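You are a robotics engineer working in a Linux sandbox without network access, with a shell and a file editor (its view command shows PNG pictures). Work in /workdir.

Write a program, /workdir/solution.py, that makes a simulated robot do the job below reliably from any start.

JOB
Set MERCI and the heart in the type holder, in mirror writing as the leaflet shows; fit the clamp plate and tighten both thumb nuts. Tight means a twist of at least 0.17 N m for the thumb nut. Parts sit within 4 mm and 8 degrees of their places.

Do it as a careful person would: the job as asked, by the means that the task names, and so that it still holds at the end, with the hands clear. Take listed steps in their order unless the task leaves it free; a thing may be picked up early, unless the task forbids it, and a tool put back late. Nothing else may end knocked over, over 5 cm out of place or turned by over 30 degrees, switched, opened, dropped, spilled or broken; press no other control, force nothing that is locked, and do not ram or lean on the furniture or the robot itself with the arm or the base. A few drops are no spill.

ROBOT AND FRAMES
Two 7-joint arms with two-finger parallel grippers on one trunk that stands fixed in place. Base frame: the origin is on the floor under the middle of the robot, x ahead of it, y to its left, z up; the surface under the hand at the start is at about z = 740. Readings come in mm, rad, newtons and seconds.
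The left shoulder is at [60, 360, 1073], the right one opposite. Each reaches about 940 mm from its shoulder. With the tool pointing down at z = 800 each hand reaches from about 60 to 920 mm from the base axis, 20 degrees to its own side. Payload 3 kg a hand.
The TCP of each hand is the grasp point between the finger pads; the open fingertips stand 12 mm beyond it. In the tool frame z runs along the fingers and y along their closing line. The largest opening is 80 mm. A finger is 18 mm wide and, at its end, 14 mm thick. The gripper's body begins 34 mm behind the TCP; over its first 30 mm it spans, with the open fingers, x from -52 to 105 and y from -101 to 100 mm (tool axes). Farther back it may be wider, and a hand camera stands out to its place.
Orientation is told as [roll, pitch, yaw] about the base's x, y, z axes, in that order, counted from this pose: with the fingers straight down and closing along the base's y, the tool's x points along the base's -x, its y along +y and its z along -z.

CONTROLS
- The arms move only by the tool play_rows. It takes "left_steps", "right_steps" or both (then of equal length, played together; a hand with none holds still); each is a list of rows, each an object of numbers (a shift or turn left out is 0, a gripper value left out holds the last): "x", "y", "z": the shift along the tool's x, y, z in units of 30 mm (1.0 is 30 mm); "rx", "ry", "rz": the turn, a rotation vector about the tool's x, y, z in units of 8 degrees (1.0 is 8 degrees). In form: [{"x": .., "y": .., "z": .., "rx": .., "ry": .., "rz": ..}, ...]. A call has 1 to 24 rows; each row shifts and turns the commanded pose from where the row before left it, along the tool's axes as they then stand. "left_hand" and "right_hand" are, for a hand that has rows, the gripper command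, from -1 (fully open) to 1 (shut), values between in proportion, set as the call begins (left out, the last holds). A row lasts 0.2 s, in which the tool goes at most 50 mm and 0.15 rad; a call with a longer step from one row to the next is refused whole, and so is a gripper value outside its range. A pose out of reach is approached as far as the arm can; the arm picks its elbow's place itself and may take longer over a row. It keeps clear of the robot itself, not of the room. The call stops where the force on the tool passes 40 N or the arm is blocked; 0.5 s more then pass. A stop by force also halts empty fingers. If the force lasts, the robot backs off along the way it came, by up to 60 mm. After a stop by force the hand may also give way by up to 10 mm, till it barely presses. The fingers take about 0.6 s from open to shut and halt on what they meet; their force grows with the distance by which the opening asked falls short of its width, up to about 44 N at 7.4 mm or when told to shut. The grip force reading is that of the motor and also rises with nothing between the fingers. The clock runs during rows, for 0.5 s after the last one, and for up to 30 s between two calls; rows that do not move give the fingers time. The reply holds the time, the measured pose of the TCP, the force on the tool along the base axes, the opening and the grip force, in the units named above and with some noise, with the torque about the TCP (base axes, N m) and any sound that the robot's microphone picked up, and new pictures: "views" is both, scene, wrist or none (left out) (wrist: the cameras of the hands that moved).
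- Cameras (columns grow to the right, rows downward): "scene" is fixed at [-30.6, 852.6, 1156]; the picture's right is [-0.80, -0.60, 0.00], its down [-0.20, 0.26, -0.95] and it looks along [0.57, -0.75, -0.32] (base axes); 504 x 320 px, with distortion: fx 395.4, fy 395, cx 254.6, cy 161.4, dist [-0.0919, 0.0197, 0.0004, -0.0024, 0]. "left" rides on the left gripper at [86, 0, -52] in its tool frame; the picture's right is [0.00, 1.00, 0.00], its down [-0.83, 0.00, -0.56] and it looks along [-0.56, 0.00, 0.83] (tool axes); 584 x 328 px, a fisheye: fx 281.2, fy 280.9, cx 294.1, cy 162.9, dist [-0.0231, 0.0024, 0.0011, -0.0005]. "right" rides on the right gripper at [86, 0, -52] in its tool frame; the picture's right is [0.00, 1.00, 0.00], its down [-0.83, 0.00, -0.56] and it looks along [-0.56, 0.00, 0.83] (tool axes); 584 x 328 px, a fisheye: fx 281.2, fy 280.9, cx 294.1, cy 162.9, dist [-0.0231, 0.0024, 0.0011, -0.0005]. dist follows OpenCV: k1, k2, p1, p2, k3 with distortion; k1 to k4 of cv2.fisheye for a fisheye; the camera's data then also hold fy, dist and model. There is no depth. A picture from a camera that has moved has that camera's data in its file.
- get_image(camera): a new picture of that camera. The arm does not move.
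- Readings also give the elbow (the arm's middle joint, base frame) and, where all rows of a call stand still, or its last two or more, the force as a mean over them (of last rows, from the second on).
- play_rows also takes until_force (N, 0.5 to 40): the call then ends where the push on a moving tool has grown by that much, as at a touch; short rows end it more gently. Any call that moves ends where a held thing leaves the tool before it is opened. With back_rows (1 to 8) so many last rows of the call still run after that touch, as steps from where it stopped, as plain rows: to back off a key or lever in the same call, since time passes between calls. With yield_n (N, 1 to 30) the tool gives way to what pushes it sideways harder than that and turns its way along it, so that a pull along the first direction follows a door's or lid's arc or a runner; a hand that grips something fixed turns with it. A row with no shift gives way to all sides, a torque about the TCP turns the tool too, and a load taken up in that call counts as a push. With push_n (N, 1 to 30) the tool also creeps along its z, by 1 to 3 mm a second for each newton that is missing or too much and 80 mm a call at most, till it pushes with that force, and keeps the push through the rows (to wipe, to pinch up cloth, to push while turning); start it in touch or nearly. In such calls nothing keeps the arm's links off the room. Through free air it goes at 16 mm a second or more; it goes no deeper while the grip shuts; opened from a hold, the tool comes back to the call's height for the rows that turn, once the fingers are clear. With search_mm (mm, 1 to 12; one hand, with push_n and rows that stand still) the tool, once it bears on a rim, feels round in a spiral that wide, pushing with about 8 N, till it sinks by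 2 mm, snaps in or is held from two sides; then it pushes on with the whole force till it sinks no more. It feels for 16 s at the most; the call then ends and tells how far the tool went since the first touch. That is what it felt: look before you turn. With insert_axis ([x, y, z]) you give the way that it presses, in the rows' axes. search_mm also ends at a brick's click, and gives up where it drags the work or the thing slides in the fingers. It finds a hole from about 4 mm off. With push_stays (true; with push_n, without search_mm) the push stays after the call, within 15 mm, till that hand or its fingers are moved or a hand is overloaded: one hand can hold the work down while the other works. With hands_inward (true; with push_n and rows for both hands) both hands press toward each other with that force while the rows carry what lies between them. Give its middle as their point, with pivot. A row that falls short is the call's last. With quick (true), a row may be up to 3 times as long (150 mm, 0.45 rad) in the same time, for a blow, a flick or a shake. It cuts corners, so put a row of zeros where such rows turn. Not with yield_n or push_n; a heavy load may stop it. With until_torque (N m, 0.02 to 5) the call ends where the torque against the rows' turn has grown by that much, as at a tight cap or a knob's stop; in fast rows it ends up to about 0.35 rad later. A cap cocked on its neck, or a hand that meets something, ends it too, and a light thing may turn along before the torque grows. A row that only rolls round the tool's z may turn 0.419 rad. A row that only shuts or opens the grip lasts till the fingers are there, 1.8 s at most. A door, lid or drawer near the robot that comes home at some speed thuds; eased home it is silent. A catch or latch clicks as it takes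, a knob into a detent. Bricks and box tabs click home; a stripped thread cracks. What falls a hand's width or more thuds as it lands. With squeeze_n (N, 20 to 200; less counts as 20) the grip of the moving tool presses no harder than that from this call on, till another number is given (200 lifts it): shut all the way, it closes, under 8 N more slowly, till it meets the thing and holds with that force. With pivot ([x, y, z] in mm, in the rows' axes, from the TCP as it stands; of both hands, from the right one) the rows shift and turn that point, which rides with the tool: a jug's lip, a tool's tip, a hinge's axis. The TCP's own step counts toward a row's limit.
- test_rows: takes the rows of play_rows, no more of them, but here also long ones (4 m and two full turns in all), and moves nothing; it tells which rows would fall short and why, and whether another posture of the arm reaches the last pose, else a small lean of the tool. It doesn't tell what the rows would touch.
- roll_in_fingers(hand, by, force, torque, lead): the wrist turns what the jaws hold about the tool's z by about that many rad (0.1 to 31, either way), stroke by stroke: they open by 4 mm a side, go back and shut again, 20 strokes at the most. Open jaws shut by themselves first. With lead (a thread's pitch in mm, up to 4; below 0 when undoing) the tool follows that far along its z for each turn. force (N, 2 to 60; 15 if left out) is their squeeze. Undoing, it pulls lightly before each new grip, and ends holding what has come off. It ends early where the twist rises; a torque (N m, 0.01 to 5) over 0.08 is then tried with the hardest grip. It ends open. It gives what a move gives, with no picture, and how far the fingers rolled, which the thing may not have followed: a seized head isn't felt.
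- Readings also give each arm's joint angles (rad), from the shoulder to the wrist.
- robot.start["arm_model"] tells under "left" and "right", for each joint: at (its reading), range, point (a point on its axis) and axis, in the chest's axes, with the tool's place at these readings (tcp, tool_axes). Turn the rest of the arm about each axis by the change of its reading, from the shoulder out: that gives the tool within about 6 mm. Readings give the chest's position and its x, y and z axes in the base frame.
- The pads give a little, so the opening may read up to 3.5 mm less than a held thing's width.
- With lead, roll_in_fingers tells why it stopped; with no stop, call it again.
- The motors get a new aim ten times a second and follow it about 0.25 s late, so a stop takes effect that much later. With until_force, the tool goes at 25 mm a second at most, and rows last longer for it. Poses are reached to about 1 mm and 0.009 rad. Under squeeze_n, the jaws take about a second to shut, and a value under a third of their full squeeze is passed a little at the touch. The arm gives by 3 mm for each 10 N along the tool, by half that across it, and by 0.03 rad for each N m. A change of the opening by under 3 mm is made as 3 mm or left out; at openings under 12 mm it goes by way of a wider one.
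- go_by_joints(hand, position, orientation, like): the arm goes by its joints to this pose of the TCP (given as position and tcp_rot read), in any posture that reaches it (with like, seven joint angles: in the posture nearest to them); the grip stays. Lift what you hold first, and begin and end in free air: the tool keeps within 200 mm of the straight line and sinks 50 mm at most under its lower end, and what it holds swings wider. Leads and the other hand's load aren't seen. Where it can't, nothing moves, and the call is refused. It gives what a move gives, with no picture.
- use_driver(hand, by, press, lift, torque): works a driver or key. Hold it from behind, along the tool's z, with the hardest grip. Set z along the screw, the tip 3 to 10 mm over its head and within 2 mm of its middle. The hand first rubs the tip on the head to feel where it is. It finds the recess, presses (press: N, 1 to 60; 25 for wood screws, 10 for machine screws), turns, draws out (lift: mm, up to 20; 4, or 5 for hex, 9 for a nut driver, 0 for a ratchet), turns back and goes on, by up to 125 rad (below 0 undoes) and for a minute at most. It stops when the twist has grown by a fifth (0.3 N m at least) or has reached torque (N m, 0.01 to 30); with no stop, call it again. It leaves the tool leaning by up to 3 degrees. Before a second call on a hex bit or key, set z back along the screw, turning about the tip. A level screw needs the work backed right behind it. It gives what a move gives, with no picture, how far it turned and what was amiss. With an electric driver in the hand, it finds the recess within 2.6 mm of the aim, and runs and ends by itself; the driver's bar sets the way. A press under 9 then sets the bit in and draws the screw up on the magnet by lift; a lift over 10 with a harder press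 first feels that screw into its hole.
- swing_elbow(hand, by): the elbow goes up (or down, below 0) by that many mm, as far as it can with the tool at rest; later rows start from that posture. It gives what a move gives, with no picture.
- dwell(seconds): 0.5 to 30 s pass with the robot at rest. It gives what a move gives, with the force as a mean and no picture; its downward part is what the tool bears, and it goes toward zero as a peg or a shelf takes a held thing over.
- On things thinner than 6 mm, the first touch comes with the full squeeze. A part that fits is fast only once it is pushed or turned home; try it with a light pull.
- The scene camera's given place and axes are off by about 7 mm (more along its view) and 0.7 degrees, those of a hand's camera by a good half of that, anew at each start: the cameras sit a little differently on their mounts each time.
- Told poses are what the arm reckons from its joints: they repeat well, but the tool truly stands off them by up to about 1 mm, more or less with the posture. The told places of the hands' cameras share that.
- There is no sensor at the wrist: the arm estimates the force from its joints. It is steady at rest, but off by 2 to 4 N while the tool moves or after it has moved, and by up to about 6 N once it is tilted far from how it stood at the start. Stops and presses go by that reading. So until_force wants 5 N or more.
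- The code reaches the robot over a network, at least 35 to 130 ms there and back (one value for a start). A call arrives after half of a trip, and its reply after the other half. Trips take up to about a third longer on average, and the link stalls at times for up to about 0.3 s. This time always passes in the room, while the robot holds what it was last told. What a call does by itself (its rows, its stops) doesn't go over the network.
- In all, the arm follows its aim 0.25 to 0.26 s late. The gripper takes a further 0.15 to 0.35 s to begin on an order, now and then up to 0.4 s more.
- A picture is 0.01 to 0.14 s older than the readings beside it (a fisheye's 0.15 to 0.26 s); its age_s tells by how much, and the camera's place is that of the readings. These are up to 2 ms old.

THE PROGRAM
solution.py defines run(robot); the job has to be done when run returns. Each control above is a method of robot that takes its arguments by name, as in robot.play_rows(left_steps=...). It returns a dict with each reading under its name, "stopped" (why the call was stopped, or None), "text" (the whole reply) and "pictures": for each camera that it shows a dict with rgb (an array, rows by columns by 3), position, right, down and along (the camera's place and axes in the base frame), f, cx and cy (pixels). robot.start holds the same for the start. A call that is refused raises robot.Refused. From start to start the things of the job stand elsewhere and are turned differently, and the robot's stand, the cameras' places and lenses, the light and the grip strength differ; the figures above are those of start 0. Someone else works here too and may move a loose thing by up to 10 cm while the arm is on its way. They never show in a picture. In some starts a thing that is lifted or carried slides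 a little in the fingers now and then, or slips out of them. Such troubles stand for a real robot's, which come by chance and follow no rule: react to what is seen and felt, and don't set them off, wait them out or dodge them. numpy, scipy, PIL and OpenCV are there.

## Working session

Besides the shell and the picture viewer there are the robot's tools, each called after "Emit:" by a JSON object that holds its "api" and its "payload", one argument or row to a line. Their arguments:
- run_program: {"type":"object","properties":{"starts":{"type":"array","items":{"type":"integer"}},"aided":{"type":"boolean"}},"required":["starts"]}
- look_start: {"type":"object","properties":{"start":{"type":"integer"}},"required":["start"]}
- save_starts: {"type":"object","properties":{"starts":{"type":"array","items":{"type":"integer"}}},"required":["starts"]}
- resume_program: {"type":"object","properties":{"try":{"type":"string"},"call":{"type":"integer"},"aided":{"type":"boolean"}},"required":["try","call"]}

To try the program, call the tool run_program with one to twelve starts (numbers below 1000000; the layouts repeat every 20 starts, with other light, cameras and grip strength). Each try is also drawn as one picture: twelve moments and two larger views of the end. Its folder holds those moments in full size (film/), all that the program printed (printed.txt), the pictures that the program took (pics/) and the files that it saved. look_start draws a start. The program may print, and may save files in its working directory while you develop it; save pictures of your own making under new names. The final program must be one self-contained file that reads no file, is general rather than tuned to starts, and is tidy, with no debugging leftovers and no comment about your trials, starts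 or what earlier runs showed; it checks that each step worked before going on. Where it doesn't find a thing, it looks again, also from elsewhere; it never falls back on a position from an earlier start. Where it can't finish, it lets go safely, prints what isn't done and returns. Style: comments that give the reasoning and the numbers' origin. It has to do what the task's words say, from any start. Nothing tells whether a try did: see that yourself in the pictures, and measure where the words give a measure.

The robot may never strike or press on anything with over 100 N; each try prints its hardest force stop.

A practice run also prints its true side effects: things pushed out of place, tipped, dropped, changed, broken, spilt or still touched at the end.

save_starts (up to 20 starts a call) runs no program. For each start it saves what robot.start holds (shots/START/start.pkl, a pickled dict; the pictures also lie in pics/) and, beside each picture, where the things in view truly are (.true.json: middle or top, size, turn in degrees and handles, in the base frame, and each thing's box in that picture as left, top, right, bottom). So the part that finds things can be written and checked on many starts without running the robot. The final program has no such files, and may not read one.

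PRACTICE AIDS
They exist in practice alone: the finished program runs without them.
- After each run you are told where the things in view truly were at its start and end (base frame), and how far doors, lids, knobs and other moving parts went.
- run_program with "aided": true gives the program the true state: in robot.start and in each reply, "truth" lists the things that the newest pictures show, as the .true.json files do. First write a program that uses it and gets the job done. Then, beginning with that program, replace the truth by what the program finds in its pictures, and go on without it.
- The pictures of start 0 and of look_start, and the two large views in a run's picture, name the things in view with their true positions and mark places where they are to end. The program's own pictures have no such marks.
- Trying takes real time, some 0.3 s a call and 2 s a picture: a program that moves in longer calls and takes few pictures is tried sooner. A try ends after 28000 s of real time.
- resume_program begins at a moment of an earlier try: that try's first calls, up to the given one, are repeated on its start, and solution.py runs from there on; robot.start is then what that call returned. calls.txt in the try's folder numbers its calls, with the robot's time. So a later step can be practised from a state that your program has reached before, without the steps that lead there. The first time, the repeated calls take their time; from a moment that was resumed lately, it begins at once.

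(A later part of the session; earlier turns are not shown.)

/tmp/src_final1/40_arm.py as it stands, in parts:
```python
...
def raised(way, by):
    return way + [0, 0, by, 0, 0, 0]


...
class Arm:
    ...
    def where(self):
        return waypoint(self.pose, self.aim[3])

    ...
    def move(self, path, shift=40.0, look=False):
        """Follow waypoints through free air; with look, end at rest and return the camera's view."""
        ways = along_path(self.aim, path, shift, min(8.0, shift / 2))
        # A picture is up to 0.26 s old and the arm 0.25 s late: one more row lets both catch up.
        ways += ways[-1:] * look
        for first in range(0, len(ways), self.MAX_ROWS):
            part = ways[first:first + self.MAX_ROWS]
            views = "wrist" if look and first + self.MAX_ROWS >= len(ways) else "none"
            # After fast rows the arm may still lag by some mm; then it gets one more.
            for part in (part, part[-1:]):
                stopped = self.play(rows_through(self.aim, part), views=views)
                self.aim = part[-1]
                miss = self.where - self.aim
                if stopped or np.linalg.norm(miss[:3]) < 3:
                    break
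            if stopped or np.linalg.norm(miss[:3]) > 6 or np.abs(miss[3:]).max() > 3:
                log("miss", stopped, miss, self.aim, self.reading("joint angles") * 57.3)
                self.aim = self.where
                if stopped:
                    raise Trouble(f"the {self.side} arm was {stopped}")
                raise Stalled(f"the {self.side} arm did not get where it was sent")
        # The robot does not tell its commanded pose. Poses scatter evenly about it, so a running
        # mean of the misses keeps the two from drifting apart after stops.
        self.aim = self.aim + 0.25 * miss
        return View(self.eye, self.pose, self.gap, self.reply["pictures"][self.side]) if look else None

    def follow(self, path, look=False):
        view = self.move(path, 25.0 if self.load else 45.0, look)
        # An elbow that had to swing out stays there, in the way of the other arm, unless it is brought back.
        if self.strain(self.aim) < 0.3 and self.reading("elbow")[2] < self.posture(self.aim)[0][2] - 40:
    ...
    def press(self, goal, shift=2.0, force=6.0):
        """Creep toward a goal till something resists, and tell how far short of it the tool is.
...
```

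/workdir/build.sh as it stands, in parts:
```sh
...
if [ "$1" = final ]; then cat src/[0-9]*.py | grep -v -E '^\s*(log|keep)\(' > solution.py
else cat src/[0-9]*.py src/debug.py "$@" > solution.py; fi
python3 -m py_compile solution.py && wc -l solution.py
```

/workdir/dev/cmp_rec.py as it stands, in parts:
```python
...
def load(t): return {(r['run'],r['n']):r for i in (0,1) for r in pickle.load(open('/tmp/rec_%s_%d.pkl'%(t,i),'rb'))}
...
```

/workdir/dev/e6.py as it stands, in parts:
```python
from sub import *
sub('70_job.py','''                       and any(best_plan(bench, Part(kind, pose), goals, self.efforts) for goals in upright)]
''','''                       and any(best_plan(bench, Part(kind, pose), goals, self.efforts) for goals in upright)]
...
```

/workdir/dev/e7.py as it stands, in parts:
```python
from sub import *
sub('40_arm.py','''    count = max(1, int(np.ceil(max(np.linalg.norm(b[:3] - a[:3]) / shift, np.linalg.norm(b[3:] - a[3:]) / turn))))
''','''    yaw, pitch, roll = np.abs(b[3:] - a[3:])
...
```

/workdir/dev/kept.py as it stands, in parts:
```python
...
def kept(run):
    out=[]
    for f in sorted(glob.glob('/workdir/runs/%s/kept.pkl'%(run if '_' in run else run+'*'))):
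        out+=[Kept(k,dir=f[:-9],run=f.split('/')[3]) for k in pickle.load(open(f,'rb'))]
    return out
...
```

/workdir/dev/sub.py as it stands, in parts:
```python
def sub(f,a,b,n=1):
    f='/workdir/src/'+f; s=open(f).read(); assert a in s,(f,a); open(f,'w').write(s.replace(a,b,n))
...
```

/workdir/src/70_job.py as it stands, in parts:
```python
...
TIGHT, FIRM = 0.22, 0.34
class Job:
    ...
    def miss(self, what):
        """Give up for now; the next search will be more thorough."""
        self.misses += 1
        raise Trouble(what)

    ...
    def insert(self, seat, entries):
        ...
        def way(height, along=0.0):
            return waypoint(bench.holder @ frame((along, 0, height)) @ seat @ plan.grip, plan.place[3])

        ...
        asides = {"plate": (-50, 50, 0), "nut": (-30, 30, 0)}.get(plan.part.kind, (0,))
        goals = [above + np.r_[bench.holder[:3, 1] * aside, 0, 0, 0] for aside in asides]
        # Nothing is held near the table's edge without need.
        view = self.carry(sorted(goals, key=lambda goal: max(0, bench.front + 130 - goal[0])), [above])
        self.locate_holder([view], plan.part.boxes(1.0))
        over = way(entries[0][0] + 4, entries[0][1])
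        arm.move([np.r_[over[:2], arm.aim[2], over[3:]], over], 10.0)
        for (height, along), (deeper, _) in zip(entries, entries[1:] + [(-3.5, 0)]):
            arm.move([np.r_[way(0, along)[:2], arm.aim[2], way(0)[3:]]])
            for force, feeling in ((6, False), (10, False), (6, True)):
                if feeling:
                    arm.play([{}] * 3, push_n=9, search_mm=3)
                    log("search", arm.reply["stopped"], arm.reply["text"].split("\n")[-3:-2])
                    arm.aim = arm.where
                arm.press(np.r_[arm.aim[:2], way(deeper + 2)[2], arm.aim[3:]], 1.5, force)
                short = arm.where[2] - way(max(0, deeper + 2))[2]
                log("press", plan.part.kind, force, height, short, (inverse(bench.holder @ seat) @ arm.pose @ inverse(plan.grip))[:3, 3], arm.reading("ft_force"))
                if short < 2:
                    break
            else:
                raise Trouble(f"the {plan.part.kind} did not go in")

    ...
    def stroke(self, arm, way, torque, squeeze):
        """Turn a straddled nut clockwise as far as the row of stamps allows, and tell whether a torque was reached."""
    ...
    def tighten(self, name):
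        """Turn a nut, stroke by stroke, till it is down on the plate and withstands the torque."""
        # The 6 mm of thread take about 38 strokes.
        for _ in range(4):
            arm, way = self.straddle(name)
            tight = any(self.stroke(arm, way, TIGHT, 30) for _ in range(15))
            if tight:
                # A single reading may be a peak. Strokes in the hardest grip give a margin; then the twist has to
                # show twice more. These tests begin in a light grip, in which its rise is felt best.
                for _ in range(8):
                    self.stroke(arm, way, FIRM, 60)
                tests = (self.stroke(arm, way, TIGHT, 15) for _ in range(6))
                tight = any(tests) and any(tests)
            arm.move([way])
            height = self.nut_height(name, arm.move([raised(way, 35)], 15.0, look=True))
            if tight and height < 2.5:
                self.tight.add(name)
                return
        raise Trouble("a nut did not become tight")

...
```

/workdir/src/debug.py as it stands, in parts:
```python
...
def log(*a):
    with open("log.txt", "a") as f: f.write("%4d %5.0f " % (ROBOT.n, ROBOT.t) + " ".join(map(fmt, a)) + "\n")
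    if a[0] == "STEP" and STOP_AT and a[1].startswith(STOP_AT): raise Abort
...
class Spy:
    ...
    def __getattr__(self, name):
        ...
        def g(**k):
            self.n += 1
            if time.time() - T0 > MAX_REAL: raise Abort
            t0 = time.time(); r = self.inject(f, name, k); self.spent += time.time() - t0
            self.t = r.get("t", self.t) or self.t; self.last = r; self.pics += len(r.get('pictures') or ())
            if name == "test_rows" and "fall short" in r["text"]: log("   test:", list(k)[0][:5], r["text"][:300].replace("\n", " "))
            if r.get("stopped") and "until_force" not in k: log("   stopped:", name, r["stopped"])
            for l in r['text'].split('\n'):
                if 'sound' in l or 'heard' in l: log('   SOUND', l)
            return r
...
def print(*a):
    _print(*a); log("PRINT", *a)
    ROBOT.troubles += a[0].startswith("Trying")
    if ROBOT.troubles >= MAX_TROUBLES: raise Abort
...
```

```bash
cd /workdir; grep -E " roll " runs/058_start121/log.txt | awk '($1>=450 && $1<=505) || $1>=630' | cut -c1-130; cat dev/t96.py | head -40
```

```text
 452   973 roll 0.22 False [-0.5 1.2 -0.3 -31.2 -0.1 -0.1] 
 456   991 roll 0.22 True [0.6 -0.5 -0.4 10.0 -0.3 -0.1] NUT [90.0] holder [8.0]
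 460  1001 roll 0.34 False [-0.4 0.7 -0.2 -30.9 -0.1 0.1] NUT [88.0] holder [9.0]
 464  1012 roll 0.34 False [-0.0 0.4 -0.3 -30.8 -0.1 -0.0] NUT [86.0] holder [9.0]
 468  1024 roll 0.34 False [-0.0 0.8 -0.2 -30.9 -0.0 -0.1] NUT [85.0] holder [9.0]
 472  1035 roll 0.34 False [-1.0 0.3 -0.2 -31.2 -0.0 -0.0] NUT [84.0] holder [9.0]
 476  1046 roll 0.34 False [-0.3 0.8 0.5 -31.2 0.1 -0.0] NUT [83.0] holder [9.0]
 480  1057 roll 0.34 False [-0.7 0.8 -1.0 -30.9 0.1 -0.0] NUT [83.0] holder [9.0]
 484  1068 roll 0.34 False [-0.1 0.5 -0.1 -31.0 -0.2 -0.0] NUT [82.0] holder [9.0]
 488  1080 roll 0.34 False [-0.4 0.8 0.6 -30.9 -0.0 0.1] NUT [81.0] holder [9.0]
 492  1097 roll 0.22 True [-0.5 0.2 -0.5 -3.7 0.2 0.1] NUT [79.0] holder [9.0]
 495  1108 roll 0.22 False [0.2 0.4 0.8 -31.3 -0.2 -0.0] 
 498  1120 roll 0.22 False [0.4 0.4 -0.5 -30.6 0.2 -0.0] 
 502  1135 roll 0.22 True [-0.0 -0.2 0.0 29.7 0.1 0.1] NUT [76.0] holder [9.0]
 631  1558 roll 0.22 False [-0.2 0.2 0.1 -3.5 -0.0 -0.0] 
 635  1573 roll 0.22 True [-1.0 -0.4 0.6 26.0 0.1 0.1] NUT [-146.0] holder [8.0]
 639  1583 roll 0.34 False [0.2 -0.0 -0.6 -30.7 -0.0 -0.0] NUT [-154.0] holder [8.0]
 643  1594 roll 0.34 False [0.2 0.1 0.4 -31.1 -0.1 -0.1] NUT [-156.0] holder [8.0]
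 647  1605 roll 0.34 False [0.2 -0.2 -0.2 -31.1 -0.1 0.1] NUT [-157.0] holder [8.0]
 651  1616 roll 0.34 False [0.2 -0.3 -0.2 -31.1 0.2 0.1] NUT [-158.0] holder [9.0]
 655  1628 roll 0.34 False [0.1 -0.0 -0.4 -30.9 -0.0 -0.0] NUT [-159.0] holder [8.0]
 659  1639 roll 0.34 False [0.0 0.2 -0.4 -31.1 -0.1 -0.0] NUT [-161.0] holder [8.0]
 663  1650 roll 0.34 False [-0.1 -0.0 -0.6 -30.9 0.1 -0.1] NUT [-161.0] holder [8.0]
 667  1661 roll 0.34 False [-0.5 0.3 0.4 -31.1 -0.0 -0.0] NUT [-162.0] holder [8.0]
 671  1677 roll 0.22 True [0.1 -0.2 -0.5 7.8 -0.0 -0.0] NUT [-162.0] holder [9.0]
 675  1693 roll 0.22 True [0.8 0.6 -0.2 7.6 -0.0 -0.0] NUT [-163.0] holder [8.0]
import glob,re,numpy as np
first=[];tests=[];turn=[]
for f in sorted(glob.glob('/workdir/runs/0[345]*/log.txt')):
    R=[]
    for l in open(f):
        p=l.split()
        if len(p)>4 and p[2]=='roll' and p[3] in('0.22','0.34'):
            m=re.search(r'NUT \[(-?[\d.]+)\] holder \[(-?[\d.]+)',l)
            R.append((float(p[3]),p[4]=='True',float(m[1])-float(m[2]) if m else None,int(p[0])))
        elif 'STEP' in l: R.append(None)
    i=0
    while i<len(R):
        r=R[i]
        if r and r[1] and r[0]<0.3 and i+5<len(R) and all(R[i+k] and R[i+k][0]>0.3 for k in range(1,6)):
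            ys=[R[i+k][2] for k in range(6)]
            if None not in ys:
                d=[(a-b+180)%360-180 for a,b in zip(ys,ys[1:])]; turn.append((sum(d),d,f[14:27],r[3]))
            t=[R[i+k][1] for k in (6,7) if i+k<len(R) and R[i+k] and R[i+k][3]-R[i+k-1][3]<6]
            tests.append(t); i+=6+len(t)
        else: i+=1
print(len(tests),'tests; passed',sum(t==[True,True] for t in tests),'first stroke stops',np.mean([t[0] for t in tests if t]))
turn.sort(); print(len(turn),'turn in the five firm strokes: percentiles',np.percentile([t[0] for t in turn],[0,10,50,90,100]))
for t in turn[-8:]: print(t)
print('last firm stroke',np.percentile([t[1][-1] for t in turn],[0,10,50,90,100]))
from collections import defaultdict
D=defaultdict(list)
for t in turn: D[t[2]].append((t[3],t[0],t[1]))
for k in sorted(D): print(k,[(x[1],[int(v) for v in x[2]]) for x in sorted(D[k])])
```

```bash
cd /workdir; for s in 118 129; do grep -E " roll .*NUT" runs/058_start$s/log.txt | cut -c1-100; echo; done
```

```text
 373   837 roll 0.22 True [-0.1 -0.1 0.1 16.8 -0.0 -0.1] NUT [-97.0] holder [-86.0]
 377   853 roll 0.34 True [0.1 0.1 0.0 11.8 -0.0 0.0] NUT [-111.0] holder [-86.0]
 381   869 roll 0.34 True [-0.1 -0.8 0.0 6.8 -0.0 0.1] NUT [-116.0] holder [-86.0]
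 385   884 roll 0.34 True [0.1 0.2 0.1 29.0 -0.1 0.1] NUT [-116.0] holder [-86.0]
 389   899 roll 0.34 True [0.4 -0.2 0.1 27.5 -0.1 0.1] NUT [-117.0] holder [-86.0]
 393   914 roll 0.34 True [0.2 -0.3 0.0 27.8 -0.1 0.1] NUT [-117.0] holder [-86.0]
 397   928 roll 0.34 True [0.6 -0.5 0.0 28.7 -0.1 0.1] NUT [-118.0] holder [-86.0]
 401   943 roll 0.34 True [-0.2 -0.1 0.0 28.1 -0.1 0.1] NUT [-118.0] holder [-86.0]
 405   961 roll 0.34 False [-0.0 0.0 0.2 -4.1 -0.3 0.0] NUT [-127.0] holder [-86.0]
 409   976 roll 0.22 True [-0.5 -0.4 -0.1 27.5 -0.1 0.1] NUT [-127.0] holder [-87.0]
 413   990 roll 0.22 True [-0.1 -0.7 -0.3 30.4 -0.1 0.1] NUT [-128.0] holder [-87.0]
 537  1393 roll 0.22 True [0.3 0.4 0.2 7.3 -0.0 -0.2] NUT [108.0] holder [-87.0]
 541  1412 roll 0.34 True [1.0 0.2 -0.4 17.6 0.2 0.1] NUT [75.0] holder [-87.0]
 545  1430 roll 0.34 True [0.1 0.3 -0.2 -2.5 0.2 0.0] NUT [56.0] holder [-87.0]
 549  1446 roll 0.34 True [0.5 -0.4 0.3 23.7 -0.0 0.1] NUT [45.0] holder [-87.0]
 553  1460 roll 0.34 True [-0.0 0.1 0.5 20.6 -0.2 0.0] NUT [41.0] holder [-87.0]
 557  1476 roll 0.34 True [-0.0 -0.1 -0.6 17.3 -0.1 0.1] NUT [38.0] holder [-87.0]
 561  1491 roll 0.34 True [-0.0 0.3 -0.1 15.3 -0.1 0.1] NUT [36.0] holder [-87.0]
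 565  1507 roll 0.34 True [-0.4 -0.2 0.4 14.1 -0.1 0.1] NUT [35.0] holder [-87.0]
 569  1524 roll 0.34 True [-0.2 -0.2 -0.6 11.5 0.2 0.1] NUT [33.0] holder [-87.0]
 573  1539 roll 0.22 True [-0.2 -0.3 -0.1 10.6 0.2 0.1] NUT [33.0] holder [-87.0]
 577  1555 roll 0.22 True [-0.4 0.4 0.2 10.2 0.2 0.1] NUT [33.0] holder [-87.0]

 442   977 roll 0.22 True [-0.1 -0.6 0.5 19.9 0.4 0.1] NUT [100.0] holder [-176.0]
 446   992 roll 0.34 True [-0.1 -0.8 -0.4 10.9 -0.1 0.0] NUT [87.0] holder [-176.0]
 450  1009 roll 0.34 True [0.9 -0.9 0.0 6.7 -0.0 0.0] NUT [82.0] holder [-176.0]
 454  1026 roll 0.34 True [0.4 0.1 0.1 -0.5 0.1 0.0] NUT [75.0] holder [-176.0]
 458  1041 roll 0.34 True [0.1 0.1 0.1 29.9 -0.1 -0.1] NUT [71.0] holder [-176.0]
 462  1056 roll 0.34 True [-0.2 0.3 0.0 28.4 -0.1 -0.1] NUT [71.0] holder [-176.0]
 466  1071 roll 0.34 True [-0.3 0.2 0.0 27.8 -0.2 -0.1] NUT [70.0] holder [-176.0]
 470  1086 roll 0.34 True [-0.3 0.1 0.0 27.3 -0.2 -0.1] NUT [70.0] holder [-176.0]
 474  1101 roll 0.34 True [-0.3 0.2 0.1 26.2 -0.2 -0.1] NUT [69.0] holder [-176.0]
 478  1116 roll 0.22 True [-0.4 0.1 0.1 27.2 -0.2 -0.1] NUT [69.0] holder [-176.0]
 482  1130 roll 0.22 True [-0.3 0.0 0.2 28.3 -0.2 0.0] NUT [69.0] holder [-176.0]
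 606  1540 roll 0.22 True [-0.0 -0.1 -0.2 14.7 0.2 0.0] NUT [-53.0] holder [-176.0]
 610  1559 roll 0.34 False [0.4 0.7 0.2 15.7 0.1 0.0] NUT [-87.0] holder [-176.0]
 614  1576 roll 0.34 True [-0.2 0.3 -0.4 5.6 0.1 0.0] NUT [-97.0] holder [-176.0]
 618  1592 roll 0.34 True [0.1 0.2 -0.1 21.6 -0.0 0.0] NUT [-114.0] holder [-176.0]
 622  1607 roll 0.34 True [0.6 0.1 -0.3 22.8 -0.1 0.0] NUT [-117.0] holder [-176.0]
 626  1622 roll 0.34 True [-0.3 0.6 -0.2 18.6 0.2 0.3] NUT [-121.0] holder [-176.0]
 630  1638 roll 0.34 True [0.7 -0.2 0.1 14.0 0.1 0.0] NUT [-126.0] holder [-176.0]
 634  1654 roll 0.34 True [-0.2 0.6 0.1 11.8 0.2 0.0] NUT [-128.0] holder [-176.0]
 638  1670 roll 0.34 True [0.2 0.6 0.3 8.2 0.1 0.0] NUT [-131.0] holder [-176.0]
 642  1687 roll 0.22 True [-0.2 -0.3 0.4 5.8 0.1 0.1] NUT [-131.0] holder [-176.0]
 652  1742 roll 0.22 True [0.3 -0.2 -0.8 5.0 -0.1 0.0] NUT [-132.0] holder [-176.0]
```

```bash
cd /workdir; cat > dev/t97.py <<'EOF'
import glob,pickle,re,numpy as np
rows=[]
for f in sorted(glob.glob('/workdir/runs/0[45]*/kept.pkl')):
    K=pickle.load(open(f,'rb'))
    L=open(f.replace('kept.pkl','log.txt')).read()
    firm=re.findall(r'roll 0.34 (True|False)',L)
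    if not firm: continue
    seq={}
    for k in K:
        if k['tag']!='place' or k['kind']!='nut': continue
        T=k['views'][-1]['truth']
        if not T: continue
        h=[t for t in T if 'holder' in t['name']]
        n=[t for t in T if 'nut' in t['name'] and np.hypot(*(np.array(t['centre'][:2])-k['ref'][:2,3]))<8]
        if not h or not n: continue
        key=tuple(np.round(k['ref'][:2,3]))
        key=next((o for o in seq if np.hypot(o[0]-key[0],o[1]-key[1])<40),key)
        seq.setdefault(key,[]).append((n[0]['centre'][2],n[0]['yaw']-h[0]['yaw']))
    out=[]
    for key,s in seq.items():
        hi=[x for x in s if x[0]>775.4]; lo=[x for x in s if x[0]<770.6]
        if hi and lo: out.append((hi[0][0],int((hi[0][1]-lo[-1][1])%360)))
    rows.append((np.mean([x=='True' for x in firm]),f[14:27],out))
for r in sorted(rows): print("%.2f"%r[0],r[1],r[2])
EOF
python3 dev/t97.py
```

```text
0.00 047_start95/k [(776.0, 116), (776.0, 25)]
0.00 048_start103/ [(776.0, 118), (776.0, 12)]
0.00 048_start105/ [(776.0, 120), (776.0, 6)]
0.00 050_start113/ [(776.0, 117), (776.0, 8)]
0.00 058_start121/ [(776.0, 113), (776.0, 6)]
0.00 058_start123/ [(776.0, 132), (776.0, 1)]
0.10 047_start96/k [(776.0, 118), (776.0, 16)]
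0.10 049_start110/ [(776.0, 121), (776.0, 19)]
0.10 050_start114/ [(776.0, 116), (776.0, 8)]
0.20 048_start100/ [(776.0, 133), (776.0, 18)]
0.20 049_start109/ [(776.0, 122), (776.0, 8)]
0.30 047_start94/k [(776.0, 122), (776.0, 13)]
0.30 048_start104/ [(776.0, 121), (776.0, 13)]
0.40 047_start97/k [(776.0, 119), (776.0, 15)]
0.40 047_start98/k [(776.0, 130), (776.0, 14)]
0.50 048_start99/k [(776.0, 117), (776.0, 18)]
0.50 049_start112/ [(776.0, 132), (776.0, 24)]
0.50 050_start120/ [(776.0, 122), (776.0, 15)]
0.60 047_start93/k [(776.0, 121), (776.0, 19)]
0.60 048_start102/ [(776.0, 120), (776.0, 23)]
0.60 049_start111/ [(776.0, 121), (776.0, 22)]
0.70 050_start115/ [(776.0, 120), (776.0, 20)]
0.80 049_start106/ [(776.0, 123), (776.0, 15)]
0.80 050_start116/ [(776.0, 122), (776.0, 24)]
0.80 050_start118/ [(776.0, 121), (776.0, 24)]
0.80 050_start147/ [(776.0, 115), (776.0, 17)]
0.90 049_start108/ [(776.0, 118), (776.0, 23)]
0.94 058_start118/ [(776.0, 125), (776.0, 35)]
0.94 058_start129/ [(776.0, 126), (776.0, 29)]
```

```bash
cd /workdir; grep -l RECHECK runs/*/log.txt | tr '\n' ' '; echo; for f in $(grep -l RECHECK runs/*/log.txt | head -6); do echo $f; awk '/RECHECK/{p=1} p' $f | grep -E "RECHECK|before| roll " | cut -c1-110; done
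```

```text
runs/038_start66/log.txt runs/038_start68/log.txt runs/038_start69/log.txt runs/038_start70/log.txt runs/038_start71/log.txt 
runs/038_start66/log.txt
 607  1535 RECHECK nut 1
 612  1541 before NUT [-103.0] holder [-108.0]
 615  1551 roll 0.34 False [-2.0 0.4 0.2 -30.7 -0.0 0.1] NUT [-104.0] holder [-108.0]
 619  1563 roll 0.34 False [-2.0 0.5 0.7 -31.0 -0.0 -0.1] NUT [-104.0] holder [-108.0]
 623  1575 roll 0.34 False [-1.1 1.3 0.0 -31.0 -0.1 -0.0] NUT [-104.0] holder [-108.0]
 626  1579 RECHECK nut 2
 631  1585 before NUT [119.0] holder [-108.0]
 634  1595 roll 0.34 False [-0.9 0.3 -0.1 -31.3 0.1 0.1] NUT [118.0] holder [-108.0]
 638  1607 roll 0.34 False [-1.0 0.7 0.0 -30.7 -0.1 -0.3] NUT [118.0] holder [-108.0]
 642  1619 roll 0.34 False [-1.3 0.9 0.3 -31.2 -0.1 0.1] NUT [117.0] holder [-108.0]
runs/038_start68/log.txt
 546  1466 RECHECK nut 1
 551  1472 before NUT [-15.0] holder [77.0]
 554  1490 roll 0.34 False [-1.3 0.3 0.1 -38.4 0.2 -0.1] NUT [-16.0] holder [77.0]
 558  1502 roll 0.34 False [-0.8 0.5 0.2 -30.7 -0.2 0.1] NUT [-16.0] holder [77.0]
 562  1520 roll 0.34 True [0.3 -0.1 -0.1 -25.7 -0.4 0.0] NUT [-16.0] holder [76.0]
 565  1524 RECHECK nut 2
 570  1530 before NUT [170.0] holder [76.0]
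 573  1548 roll 0.34 False [-1.0 1.1 1.0 -32.5 0.1 0.0] NUT [169.0] holder [76.0]
 577  1567 roll 0.34 False [-1.2 0.9 0.6 -33.5 -0.1 0.0] NUT [169.0] holder [76.0]
 581  1587 roll 0.34 False [-0.6 0.6 -0.1 -33.8 -0.0 0.0] NUT [168.0] holder [76.0]
runs/038_start69/log.txt
 567  1469 RECHECK nut 1
 572  1474 before NUT [71.0] holder [-177.0]
 575  1484 roll 0.34 False [0.7 1.0 0.2 -31.3 0.2 0.0] NUT [71.0] holder [-177.0]
 579  1505 roll 0.34 False [-0.8 1.4 -0.4 -29.2 -0.1 0.0] NUT [71.0] holder [-177.0]
 583  1520 roll 0.34 True [0.4 -0.2 -0.5 28.8 -0.3 0.0] NUT [71.0] holder [-177.0]
 586  1525 RECHECK nut 2
 591  1530 before NUT [-121.0] holder [-177.0]
 594  1544 roll 0.34 True [-0.7 -0.2 -0.2 16.2 -0.2 0.1] NUT [-122.0] holder [-177.0]
 598  1559 roll 0.34 True [0.2 -0.0 0.2 14.2 -0.2 0.0] NUT [-123.0] holder [-177.0]
 602  1573 roll 0.34 True [0.3 -0.5 -0.1 15.2 -0.3 0.0] NUT [-123.0] holder [-177.0]
runs/038_start70/log.txt
 726  1701 RECHECK nut 1
 731  1706 before NUT [22.0] holder [-161.0]
 734  1724 roll 0.34 False [0.2 -0.1 0.6 -2.8 -0.0 0.0] NUT [22.0] holder [-161.0]
 738  1735 roll 0.34 False [-0.1 0.1 -0.1 -31.0 -0.1 0.1] NUT [22.0] holder [-161.0]
 742  1747 roll 0.34 False [-0.2 -0.0 -0.2 -31.0 -0.0 0.1] NUT [22.0] holder [-161.0]
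 745  1750 RECHECK nut 2
 750  1756 before NUT [-48.0] holder [-161.0]
 753  1766 roll 0.34 False [0.3 0.3 -0.7 -30.8 -0.3 0.1] NUT [-49.0] holder [-161.0]
 757  1777 roll 0.34 False [-0.1 0.1 0.0 -30.9 0.2 0.1] NUT [-49.0] holder [-161.0]
 761  1790 roll 0.34 False [0.1 -0.0 0.1 -31.2 0.1 0.1] NUT [-50.0] holder [-161.0]
runs/038_start71/log.txt
 547  1421 RECHECK nut 1
 552  1426 before NUT [-84.0] holder [11.0]
 555  1444 roll 0.34 False [-0.5 -0.2 0.6 -30.1 -0.1 -0.1] NUT [-85.0] holder [11.0]
 559  1455 roll 0.34 False [0.4 -1.0 -0.3 -30.9 -0.0 0.2] NUT [-85.0] holder [11.0]
 563  1475 roll 0.34 True [-0.3 -0.5 0.2 -27.1 -0.1 -0.1] NUT [-85.0] holder [11.0]
 566  1479 RECHECK nut 2
 571  1484 before NUT [112.0] holder [11.0]
 574  1502 roll 0.34 False [0.4 0.3 -0.2 -33.3 0.1 -0.1] NUT [111.0] holder [11.0]
 578  1522 roll 0.34 False [-0.8 0.5 0.0 -33.8 -0.2 0.2] NUT [110.0] holder [11.0]
 582  1539 roll 0.34 True [0.0 0.5 -0.4 23.9 -0.0 0.1] NUT [109.0] holder [11.0]
```

```bash
cd /workdir/dev; cat > /tmp/edit2.py <<'EOF'
from sub import *
J='70_job.py'
sub('40_arm.py','''        # mean of the misses keeps the two from drifting apart after stops.
        self.aim = self.aim + 0.25 * miss
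''','''        # mean of the misses keeps the two from drifting apart after stops.
        self.aim = self.aim + 0.25 * miss
        if np.linalg.norm(miss[:3]) > 3:
            # That is more than scatter: rows are steps in tool axes, so a slight turn adds up over a long way.
            log("drift", miss)
            self.aim[:3] = self.where[:3]
''')
sub(J,'''            arm.move([np.r_[way(0, along)[:2], arm.aim[2], way(0)[3:]]])
            for force''','''            # Feeling its way, the part may have slid past this place already.
            if arm.aim[2] > way(height)[2]:
                arm.move([np.r_[way(0, along)[:2], arm.aim[2], way(0)[3:]]])
            for force''')
sub(J,'''                arm.press(np.r_[arm.aim[:2], way(deeper + 2)[2], arm.aim[3:]], 1.5, force)
''','''                arm.press(raised(arm.aim, min(0, way(deeper + 2)[2] - arm.aim[2])), 1.5, force)
''')
sub(J,'''                # show twice more. These tests begin in a light grip, in which its rise is felt best.
''','''                # show twice more. How well its rise is felt depends on the first grip, so the tests vary that.
''')
sub(J,'''(self.stroke(arm, way, TIGHT, 15) for _ in range(6))''','''(self.stroke(arm, way, TIGHT, squeeze) for squeeze in (15, 30) * 3)''')
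sub('debug.py','''            if r.get("stopped") and "until_force" not in k: log("   stopped:", name, r["stopped"])
''','''            if r.get("stopped") and name != "roll_in_fingers": log("   stopped:", name, r["stopped"][:150])
''')
EOF
PYTHONPATH=. python3 /tmp/edit2.py; cd ..; grep -n "def insert" -A42 src/70_job.py; sed -i 's/^DROP_RATE, MAX_DROPS, DROP_SEED = .*/DROP_RATE, MAX_DROPS, DROP_SEED = 0.2, 2, 7/' src/debug.py; ./build.sh
```

```text
491:    def insert(self, seat, entries):
492-        """Bring the part in the hand down into a seat in the holder.
493-
494-        Its way leads through narrow places; each is given by its height over the seat and by how far along
495-        the slot the part is best off the seat there. Where it sticks, the robot presses a little
496-        harder, and only then feels for the way in, since that can drag the holder along.
497-        """
498-        plan, bench = self.carrying, self.bench
499-        arm = plan.arm
500-
501-        def way(height, along=0.0):
502-            return waypoint(bench.holder @ frame((along, 0, height)) @ seat @ plan.grip, plan.place[3])
503-
504-        # The plate or a nut would hide an end of the holder, so with them the camera looks from beside the row.
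505-        above = lifted(way(0, entries[0][1]), arm.points, 8)
506-        asides = {"plate": (-50, 50, 0), "nut": (-30, 30, 0)}.get(plan.part.kind, (0,))
507-        goals = [above + np.r_[bench.holder[:3, 1] * aside, 0, 0, 0] for aside in asides]
508-        # Nothing is held near the table's edge without need.
509-        view = self.carry(sorted(goals, key=lambda goal: max(0, bench.front + 130 - goal[0])), [above])
510-        self.locate_holder([view], plan.part.boxes(1.0))
511-        over = way(entries[0][0] + 4, entries[0][1])
512-        arm.move([np.r_[over[:2], arm.aim[2], over[3:]], over], 10.0)
513-        for (height, along), (deeper, _) in zip(entries, entries[1:] + [(-3.5, 0)]):
514-            # Feeling its way, the part may have slid past this place already.
515-            if arm.aim[2] > way(height)[2]:
516-                arm.move([np.r_[way(0, along)[:2], arm.aim[2], way(0)[3:]]])
517-            for force, feeling in ((6, False), (10, False), (6, True)):
518-                if feeling:
519-                    arm.play([{}] * 3, push_n=9, search_mm=3)
520-                    log("search", arm.reply["stopped"], arm.reply["text"].split("\n")[-3:-2])
521-                    arm.aim = arm.where
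522-                arm.press(raised(arm.aim, min(0, way(deeper + 2)[2] - arm.aim[2])), 1.5, force)
523-                short = arm.where[2] - way(max(0, deeper + 2))[2]
524-                log("press", plan.part.kind, force, height, short, (inverse(bench.holder @ seat) @ arm.pose @ inverse(plan.grip))[:3, 3], arm.reading("ft_force"))
525-                if short < 2:
526-                    break
527-            else:
528-                raise Trouble(f"the {plan.part.kind} did not go in")
529-
530-    def leave(self, name):
531-        """Let go of the part in its seat, and see that it is there."""
532-        plan, bench = self.carrying, self.bench
533-        arm, part = plan.arm, plan.part
2384 solution.py
```

```bash
cd /workdir/dev; python3 -c "
from sub import *
sub('70_job.py','if arm.aim[2] > way(height)[2]:','if arm.aim[2] > way(height - 3)[2]:')"; cd ..; ./build.sh
```

```text
2384 solution.py
```

Emit:
{"api": "run_program", "payload": {
  "starts": [130,131,132,133,134,136],
  "aided": true
}}

```text
start 130: the program ran to its end; ended at 1798 s after 705 calls; force stops 0; side effects: none; picture: runs/064_start130/film.png
truly, at the start (base frame, mm): type holder middle [424.0, 84.0, 757.0], turned -162.0 degrees; heart stamp middle [565.0, 393.0, 754.0], turned 73.0 degrees; letter i stamp middle [395.0, 211.0, 754.0], turned -43.0 degrees; letter c stamp middle [517.0, 220.0, 754.0], turned -30.0 degrees; letter r stamp middle [301.0, 355.0, 754.0], turned 80.0 degrees; letter e stamp middle [494.0, 306.0, 754.0], turned 79.0 degrees; letter m stamp middle [283.0, 258.0, 754.0], turned 48.0 degrees; clamp plate middle [413.0, -131.0, 756.0], turned -94.0 degrees; thumb nut middle [511.0, -81.0, 746.0], turned -180.0 degrees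; thumb nut middle [252.0, -229.0, 746.0], turned -43.0 degrees; clamp rest middle [383.0, -129.0, 747.0], turned -94.0 degrees; letter a stamp middle [374.0, 361.0, 760.0], turned -90.0 degrees; letter l stamp middle [436.0, 309.0, 760.0], turned -90.0 degrees; leaflet middle [716.0, 91.0, 873.0], turned -110.0 degrees; type board middle [405.0, 335.0, 743.0], turned -90.0 degrees; small flower middle [317.0, 643.0, 758.0], turned -56.0 degrees
truly, at the end (base frame, mm): type holder middle [420.0, 83.0, 757.0], turned -162.0 degrees; heart stamp middle [439.0, 142.0, 766.0], turned -162.0 degrees; letter i stamp middle [423.0, 137.0, 766.0], turned 18.0 degrees; letter c stamp middle [410.0, 133.0, 766.0], turned -162.0 degrees; letter r stamp middle [396.0, 128.0, 766.0], turned -162.0 degrees; letter e stamp middle [384.0, 124.0, 766.0], turned -162.0 degrees; letter m stamp middle [369.0, 119.0, 766.0], turned -162.0 degrees; clamp plate middle [405.0, 130.0, 762.0], turned -162.0 degrees; thumb nut middle [339.0, 110.0, 770.0], turned 82.0 degrees; thumb nut middle [468.0, 152.0, 770.0], turned -77.0 degrees; keychain bar middle [415.0, -720.0, 814.0], turned -90.0 degrees; small flower middle [384.0, 677.0, 758.0], turned -22.0 degrees; small flower middle [384.0, 742.0, 758.0], turned -39.0 degrees; new bead middle [378.0, -591.0, 757.0], turned -90.0 degrees; small peg board middle [350.0, 710.0, 750.0], turned -90.0 degrees; large bead middle [432.0, -591.0, 757.0], turned -90.0 degrees
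Trying to set the stamp heart: the left arm was injected drop.
Trying to put thumb nut 2 on its stud: the left arm was injected drop.
Done: the type is set and clamped.

start 131: the program ran to its end; ended at 1726 s after 657 calls; force stops 0; side effects: none; picture: runs/064_start131/film.png
truly, at the start (base frame, mm): type holder middle [559.0, 84.0, 757.0], turned 12.0 degrees; heart stamp middle [387.0, 122.0, 754.0], turned -39.0 degrees; letter i stamp middle [360.0, -11.0, 754.0], turned -54.0 degrees; letter c stamp middle [584.0, 336.0, 754.0], turned 89.0 degrees; letter r stamp middle [386.0, 320.0, 754.0], turned 37.0 degrees; letter e stamp middle [467.0, 282.0, 760.0], turned 172.0 degrees; letter m stamp middle [641.0, 408.0, 754.0], turned 166.0 degrees; clamp plate middle [593.0, -164.0, 756.0], turned -86.0 degrees; thumb nut middle [412.0, -42.0, 746.0], turned 142.0 degrees; thumb nut middle [552.0, -266.0, 750.0], turned 90.0 degrees; letter a stamp middle [455.0, 331.0, 760.0], turned -87.0 degrees; letter l stamp middle [520.0, 282.0, 760.0], turned -87.0 degrees; type board middle [487.0, 307.0, 743.0], turned -87.0 degrees; clamp rest middle [563.0, -166.0, 747.0], turned -86.0 degrees; small flower middle [417.0, 643.0, 758.0], turned -56.0 degrees; small flower middle [484.0, 677.0, 758.0], turned -22.0 degrees
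truly, at the end (base frame, mm): type holder middle [558.0, 80.0, 757.0], turned 11.0 degrees; heart stamp middle [532.0, 25.0, 766.0], turned 11.0 degrees; letter i stamp middle [548.0, 28.0, 766.0], turned 11.0 degrees; letter c stamp middle [561.0, 30.0, 766.0], turned 11.0 degrees; letter r stamp middle [576.0, 33.0, 766.0], turned 11.0 degrees; letter e stamp middle [589.0, 36.0, 766.0], turned 11.0 degrees; letter m stamp middle [604.0, 39.0, 766.0], turned 11.0 degrees; clamp plate middle [568.0, 32.0, 762.0], turned -169.0 degrees; thumb nut middle [634.0, 44.0, 770.0], turned 10.0 degrees; thumb nut middle [501.0, 18.0, 770.0], turned 98.0 degrees; small flower middle [417.0, 643.0, 758.0], turned -56.0 degrees; small flower middle [417.0, 709.0, 758.0], turned -73.0 degrees; keychain bar middle [515.0, -720.0, 814.0], turned -90.0 degrees; small flower middle [417.0, 775.0, 758.0], turned -90.0 degrees; small flower middle [484.0, 677.0, 758.0], turned -22.0 degrees; small peg board middle [450.0, 710.0, 750.0], turned -90.0 degrees
Trying to put thumb nut 2 on its stud: the right arm was injected drop.
Done: the type is set and clamped.

start 132: the program ran to its end; ended at 2161 s after 884 calls; force stops 0; side effects: none; picture: runs/064_start132/film.png
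truly, at the start (base frame, mm): type holder middle [332.0, 72.0, 757.0], turned 93.0 degrees; heart stamp middle [390.0, 432.0, 754.0], turned -30.0 degrees; letter i stamp middle [298.0, 268.0, 754.0], turned -37.0 degrees; letter c stamp middle [555.0, 238.0, 754.0], turned -112.0 degrees; letter r stamp middle [453.0, 41.0, 754.0], turned -9.0 degrees; letter e stamp middle [384.0, 479.0, 754.0], turned -156.0 degrees; letter m stamp middle [247.0, -72.0, 754.0], turned 126.0 degrees; clamp plate middle [433.0, -133.0, 756.0], turned -85.0 degrees; thumb nut middle [271.0, -213.0, 746.0], turned -9.0 degrees; thumb nut middle [521.0, -243.0, 746.0], turned 161.0 degrees; clamp rest middle [404.0, -136.0, 747.0], turned -85.0 degrees; leaflet middle [685.0, -67.0, 873.0], turned -96.0 degrees; letter l stamp middle [436.0, 259.0, 760.0], turned -90.0 degrees; spacer bead middle [432.0, -479.0, 750.0], turned -90.0 degrees; small bead middle [378.0, -479.0, 754.0], turned -90.0 degrees; type board middle [405.0, 285.0, 743.0], turned -90.0 degrees
truly, at the end (base frame, mm): type holder middle [332.0, 76.0, 757.0], turned 93.0 degrees; heart stamp middle [385.0, 43.0, 766.0], turned 93.0 degrees; letter i stamp middle [383.0, 59.0, 766.0], turned -87.0 degrees; letter c stamp middle [383.0, 72.0, 766.0], turned 93.0 degrees; letter r stamp middle [382.0, 87.0, 766.0], turned 92.0 degrees; letter e stamp middle [381.0, 100.0, 766.0], turned 93.0 degrees; letter m stamp middle [381.0, 116.0, 766.0], turned 93.0 degrees; clamp plate middle [382.0, 80.0, 762.0], turned -88.0 degrees; thumb nut middle [386.0, 11.0, 770.0], turned -17.0 degrees; thumb nut middle [379.0, 147.0, 770.0], turned 94.0 degrees; keychain bar middle [415.0, -770.0, 814.0], turned -90.0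 degrees; new bead middle [378.0, -641.0, 757.0], turned -90.0 degrees; small flower middle [384.0, 627.0, 758.0], turned -22.0 degrees; small flower middle [318.0, 593.0, 758.0], turned -56.0 degrees; large bead middle [432.0, -641.0, 757.0], turned -90.0 degrees; small peg board middle [350.0, 660.0, 750.0], turned -90.0 degrees
Trying to set the stamp M: the right arm was injected drop.
Trying to set the stamp M: the left arm was injected drop.
Trying to set the stamp M: the M is not where it was.
Done: the type is set and clamped.

start 133: the program ran to its end; ended at 1794 s after 714 calls; force stops 0; side effects: none; picture: runs/064_start133/film.png
truly, at the start (base frame, mm): type holder middle [466.0, 2.0, 757.0], turned -86.0 degrees; heart stamp middle [544.0, 400.0, 754.0], turned -147.0 degrees; letter i stamp middle [326.0, -54.0, 754.0], turned -32.0 degrees; letter c stamp middle [686.0, 230.0, 754.0], turned -26.0 degrees; letter r stamp middle [567.0, 251.0, 754.0], turned 119.0 degrees; letter e stamp middle [538.0, 141.0, 754.0], turned 8.0 degrees; letter m stamp middle [530.0, 201.0, 754.0], turned -162.0 degrees; clamp plate middle [505.0, -292.0, 756.0], turned -100.0 degrees; thumb nut middle [362.0, -233.0, 746.0], turned -78.0 degrees; thumb nut middle [546.0, -152.0, 746.0], turned -164.0 degrees; letter l stamp middle [486.0, 209.0, 760.0], turned -90.0 degrees; leaflet middle [707.0, -45.0, 873.0], turned -88.0 degrees; type board middle [455.0, 235.0, 743.0], turned -90.0 degrees; letter a stamp middle [424.0, 261.0, 760.0], turned -90.0 degrees; clamp rest middle [476.0, -286.0, 747.0], turned -100.0 degrees; twine reel middle [860.0, 350.0, 770.0], turned -20.0 degrees
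truly, at the end (base frame, mm): type holder middle [467.0, 1.0, 757.0], turned -86.0 degrees; heart stamp middle [415.0, 34.0, 766.0], turned -86.0 degrees; letter i stamp middle [416.0, 18.0, 766.0], turned -86.0 degrees; letter c stamp middle [417.0, 4.0, 766.0], turned -86.0 degrees; letter r stamp middle [418.0, -10.0, 766.0], turned -86.0 degrees; letter e stamp middle [419.0, -23.0, 766.0], turned -86.0 degrees; letter m stamp middle [420.0, -39.0, 766.0], turned -86.0 degrees; clamp plate middle [418.0, -3.0, 762.0], turned -86.0 degrees; thumb nut middle [412.0, 66.0, 770.0], turned 68.0 degrees; thumb nut middle [421.0, -70.0, 770.0], turned 120.0 degrees; small flower middle [367.0, 675.0, 758.0], turned -90.0 degrees; small flower middle [367.0, 609.0, 758.0], turned -73.0 degrees; small flower middle [434.0, 642.0, 758.0], turned -39.0 degrees; new bead middle [428.0, -691.0, 757.0], turned -90.0 degrees; end knob middle [428.0, -637.0, 755.0], turned -90.0 degrees; small flower middle [368.0, 543.0, 758.0], turned -56.0 degrees
Trying to set the stamp I: the left arm was injected drop.
Trying to put thumb nut 2 on its stud: the right arm was injected drop.
Done: the type is set and clamped.

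start 134: the program ran to its end; ended at 1754 s after 650 calls; force stops 0; side effects: none; picture: runs/064_start134/film.png
truly, at the start (base frame, mm): type holder middle [599.0, -95.0, 757.0], turned -93.0 degrees; heart stamp middle [575.0, 368.0, 754.0], turned 145.0 degrees; letter i stamp middle [547.0, 105.0, 760.0], turned 47.0 degrees; letter c stamp middle [747.0, 323.0, 754.0], turned 51.0 degrees; letter r stamp middle [687.0, 107.0, 754.0], turned 38.0 degrees; letter e stamp middle [429.0, 253.0, 754.0], turned 88.0 degrees; letter m stamp middle [468.0, 70.0, 754.0], turned -83.0 degrees; clamp plate middle [561.0, -331.0, 756.0], turned -96.0 degrees; thumb nut middle [473.0, -99.0, 746.0], turned -80.0 degrees; thumb nut middle [460.0, -339.0, 749.0], turned -156.0 degrees; letter a stamp middle [543.0, 172.0, 760.0], turned -89.0 degrees; letter l stamp middle [606.0, 121.0, 760.0], turned -89.0 degrees; clamp rest middle [531.0, -328.0, 747.0], turned -96.0 degrees; type board middle [575.0, 147.0, 743.0], turned -89.0 degrees; leaflet middle [836.0, 11.0, 873.0], turned -94.0 degrees; small flower middle [534.0, 526.0, 758.0], turned -22.0 degrees
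truly, at the end (base frame, mm): type holder middle [601.0, -96.0, 757.0], turned -93.0 degrees; heart stamp middle [553.0, -58.0, 766.0], turned -93.0 degrees; letter i stamp middle [552.0, -74.0, 766.0], turned 87.0 degrees; letter c stamp middle [551.0, -87.0, 766.0], turned -93.0 degrees; letter r stamp middle [551.0, -102.0, 766.0], turned -93.0 degrees; letter e stamp middle [550.0, -115.0, 766.0], turned -93.0 degrees; letter m stamp middle [549.0, -131.0, 766.0], turned -93.0 degrees; clamp plate middle [551.0, -94.0, 762.0], turned -93.0 degrees; thumb nut middle [555.0, -25.0, 770.0], turned -112.0 degrees; thumb nut middle [547.0, -161.0, 770.0], turned 119.0 degrees; small flower middle [467.0, 559.0, 758.0], turned -73.0 degrees; end knob middle [528.0, -687.0, 755.0], turned -90.0 degrees; small bead middle [528.0, -633.0, 754.0], turned -90.0 degrees; new bead middle [528.0, -741.0, 757.0], turned -90.0 degrees; small flower middle [534.0, 592.0, 758.0], turned -39.0 degrees; small bead middle [528.0, -579.0, 754.0], turned -90.0 degrees
Trying to set the stamp E: the left arm was injected drop.
Done: the type is set and clamped.

start 136: the program ran to its end; ended at 1768 s after 764 calls; force stops 0; side effects: none; picture: runs/064_start136/film.png
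truly, at the start (base frame, mm): type holder middle [516.0, -15.0, 757.0], turned -13.0 degrees; heart stamp middle [497.0, 140.0, 754.0], turned 64.0 degrees; letter i stamp middle [519.0, 382.0, 754.0], turned -160.0 degrees; letter c stamp middle [455.0, 346.0, 754.0], turned -38.0 degrees; letter r stamp middle [511.0, 289.0, 747.0], turned -157.0 degrees; letter e stamp middle [445.0, 111.0, 754.0], turned -66.0 degrees; letter m stamp middle [397.0, 156.0, 754.0], turned 12.0 degrees; clamp plate middle [542.0, -246.0, 756.0], turned -112.0 degrees; thumb nut middle [647.0, -107.0, 746.0], turned 93.0 degrees; thumb nut middle [703.0, -145.0, 746.0], turned -36.0 degrees; letter a stamp middle [567.0, 245.0, 760.0], turned -83.0 degrees; type board middle [601.0, 223.0, 743.0], turned -83.0 degrees; small flower middle [468.0, 543.0, 758.0], turned -56.0 degrees; letter l stamp middle [635.0, 202.0, 760.0], turned -83.0 degrees; small flower middle [534.0, 576.0, 758.0], turned -22.0 degrees; clamp rest middle [514.0, -234.0, 747.0], turned -112.0 degrees
truly, at the end (base frame, mm): type holder middle [517.0, -16.0, 757.0], turned -14.0 degrees; heart stamp middle [470.0, -56.0, 766.0], turned -14.0 degrees; letter i stamp middle [486.0, -60.0, 766.0], turned 166.0 degrees; letter c stamp middle [499.0, -63.0, 766.0], turned -14.0 degrees; letter r stamp middle [513.0, -67.0, 766.0], turned -14.0 degrees; letter e stamp middle [526.0, -70.0, 766.0], turned -14.0 degrees; letter m stamp middle [541.0, -73.0, 766.0], turned -14.0 degrees; clamp plate middle [505.0, -64.0, 762.0], turned 166.0 degrees; thumb nut middle [571.0, -81.0, 770.0], turned -20.0 degrees; thumb nut middle [438.0, -48.0, 770.0], turned -42.0 degrees; small flower middle [467.0, 675.0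, 758.0], turned -90.0 degrees; small flower middle [467.0, 609.0, 758.0], turned -73.0 degrees; small flower middle [468.0, 543.0, 758.0], turned -56.0 degrees; small flower middle [534.0, 642.0, 758.0], turned -39.0 degrees; new bead middle [528.0, -691.0, 757.0], turned -90.0 degrees; small peg board middle [500.0, 610.0, 750.0], turned -90.0 degrees
Trying to set the stamp M: the right arm was injected drop.
Trying to set the stamp heart: the left arm was stopped in row 4 (left hand): the held thing left the tool; the commanded pose is now the measured one.
Trying to put thumb nut 2 on its stud: the right arm was injected drop.
Done: the type is set and clamped.
```

```bash
cd /workdir; grep -h -E " drift | bump |search" runs/064*/log.txt | cut -c1-150; for s in 130 131 132 133 134 136; do echo -n "$s: "; grep -E " roll " runs/064_start$s/log.txt | awk '{ printf "%s%s", ($4=="0.22"?"t":"F"), ($5=="True"?"+":"") }' | sed -E 's/t{20,}/ ... t/g'; echo; done; grep -h "stopped:" runs/064*/log.txt | sed -E 's/^ *[0-9]+ +[0-9]+ +//; s/[0-9.]+/N/g; s/left|right/X/g' | sort | uniq -c; python3 - <<'EOF'
import json,glob
f=sorted(glob.glob('/workdir/shots/0/pics/*.true.json'))[0]
d=json.load(open(f)); d=d if isinstance(d,list) else d.get('things',d)
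for t in d:
    if 'letter i' in t['name'] or 'letter e' in t['name']: print(t)
EOF
```

```text
 187   337 drift [-1.3 -1.9 2.4 -0.1 -0.3 0.0]
 306   526 search stopped in row 3 (right hand): it sank and bears again, or is held from two sides; the commanded pose is now the measured one ['ches
 380   741 search None ['the left tool went since the first touch: [-0.6, 3.4, -1.5]']
 505   953 drift [-4.2 0.6 -1.2 0.3 -0.2 -0.3]
 271   458 drift [-1.4 0.9 -2.6 -0.0 -0.2 -0.1]
130:  ... t+F+F+F+F+F+F+F+F+tt+t+ ... t+F+F+F+F+F+F+F+F+t+t+
131:  ... t+F+F+F+F+F+FF+F+t+t+ ... t+F+F+F+FF+F+F+F+t+t+
132:  ... t+F+F+F+FFF+FFtt+tt+ ... t+F+F+FFFF+F+Ftt+tt+
133:  ... t+F+F+F+F+F+F+F+F+tt+tt+ ... t+FFF+F+F+F+F+F+t+t+
134:  ... t+F+F+F+F+F+F+F+F+tt+t+ ... t+F+F+F+F+F+F+F+F+tt+tt+
136:  ... t+FFFFFFFFt+tt+ ... t+FFFFFFFFt+t+
     10 stopped: play_rows injected drop
      1 stopped: play_rows stopped in row N (X hand): it sank and bears again, or is held from two sides; the commanded pose is now the measured one
      1 stopped: play_rows stopped in row N (X hand): the force on the tool changed by as much as was asked; the commanded pose now lies on the row's line, as far along as 
     18 stopped: play_rows stopped in row N (X hand): the force on the tool changed by as much as was asked; the commanded pose now lies on the row's line, as far along as t
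     28 stopped: play_rows stopped in row N (X hand): the force on the tool changed by as much as was asked; the commanded pose now lies on the row's line, as far along as th
      1 stopped: play_rows stopped in row N (X hand): the held thing X the tool; the commanded pose is now the measured one
{'name': 'letter i stamp', 'centre': [516.0, 157.0, 745.0], 'size': [11.0, 24.0, 29.0], 'yaw': 161.0, 'tilt': 90, 'foot_top_z': [740.0, 751.0], 'box': [105, 93, 123, 116]}
{'name': 'letter e stamp', 'centre': [569.0, 151.0, 754.0], 'size': [12.0, 24.0, 29.0], 'yaw': 7.0, 'tilt': 0, 'foot_top_z': [740.0, 769.0], 'box': [107, 128, 126, 144]}
```

```bash
cd /workdir; cat > /tmp/iview.py <<'EOF'
import pickle,glob,numpy as np,cv2
from PIL import Image
tiles=[]
for run in ('064_start130','064_start131','064_start132','064_start133','064_start134','064_start136'):
    K=pickle.load(open(f'runs/{run}/kept.pkl','rb'))
    for k in K:
        if k['kind']=='I' and k['tag'] in('examine','last'):
            for v in k['views'][:2]:
                t=[t for t in v['truth'] if 'letter i' in t['name']]
                fs=glob.glob(f"runs/{run}/pics/{v['n']:03d}_{v['side']}.png")
                if not t or not fs: continue
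                b=[x for x in t[0].values() if isinstance(x,(list,dict))]
                box=t[0].get('box') or t[0].get('boxes')
                if isinstance(box,dict): box=list(box.values())[0]
                if box is None: print(t[0]); raise SystemExit
                im=Image.open(fs[0]); cx,cy=(box[0]+box[2])/2,(box[1]+box[3])/2
                tiles.append(np.array(im.crop((int(cx-45),int(cy-45),int(cx+45),int(cy+45))).resize((225,225),Image.BICUBIC))[...,:3])
tiles=tiles[:18]+[np.zeros((225,225,3),np.uint8)]*(18-len(tiles[:18]))
Image.fromarray(np.vstack([np.hstack(tiles[i:i+6]) for i in (0,6,12)])).save('/workdir/pics/i_sides.png')
EOF
python3 /tmp/iview.py
```

```text
{'name': 'letter i stamp', 'centre': [326.0, -54.0, 754.0], 'size': [11.0, 24.0, 29.0], 'yaw': -32.0, 'tilt': 0, 'foot_top_z': [740.0, 769.0]}
```

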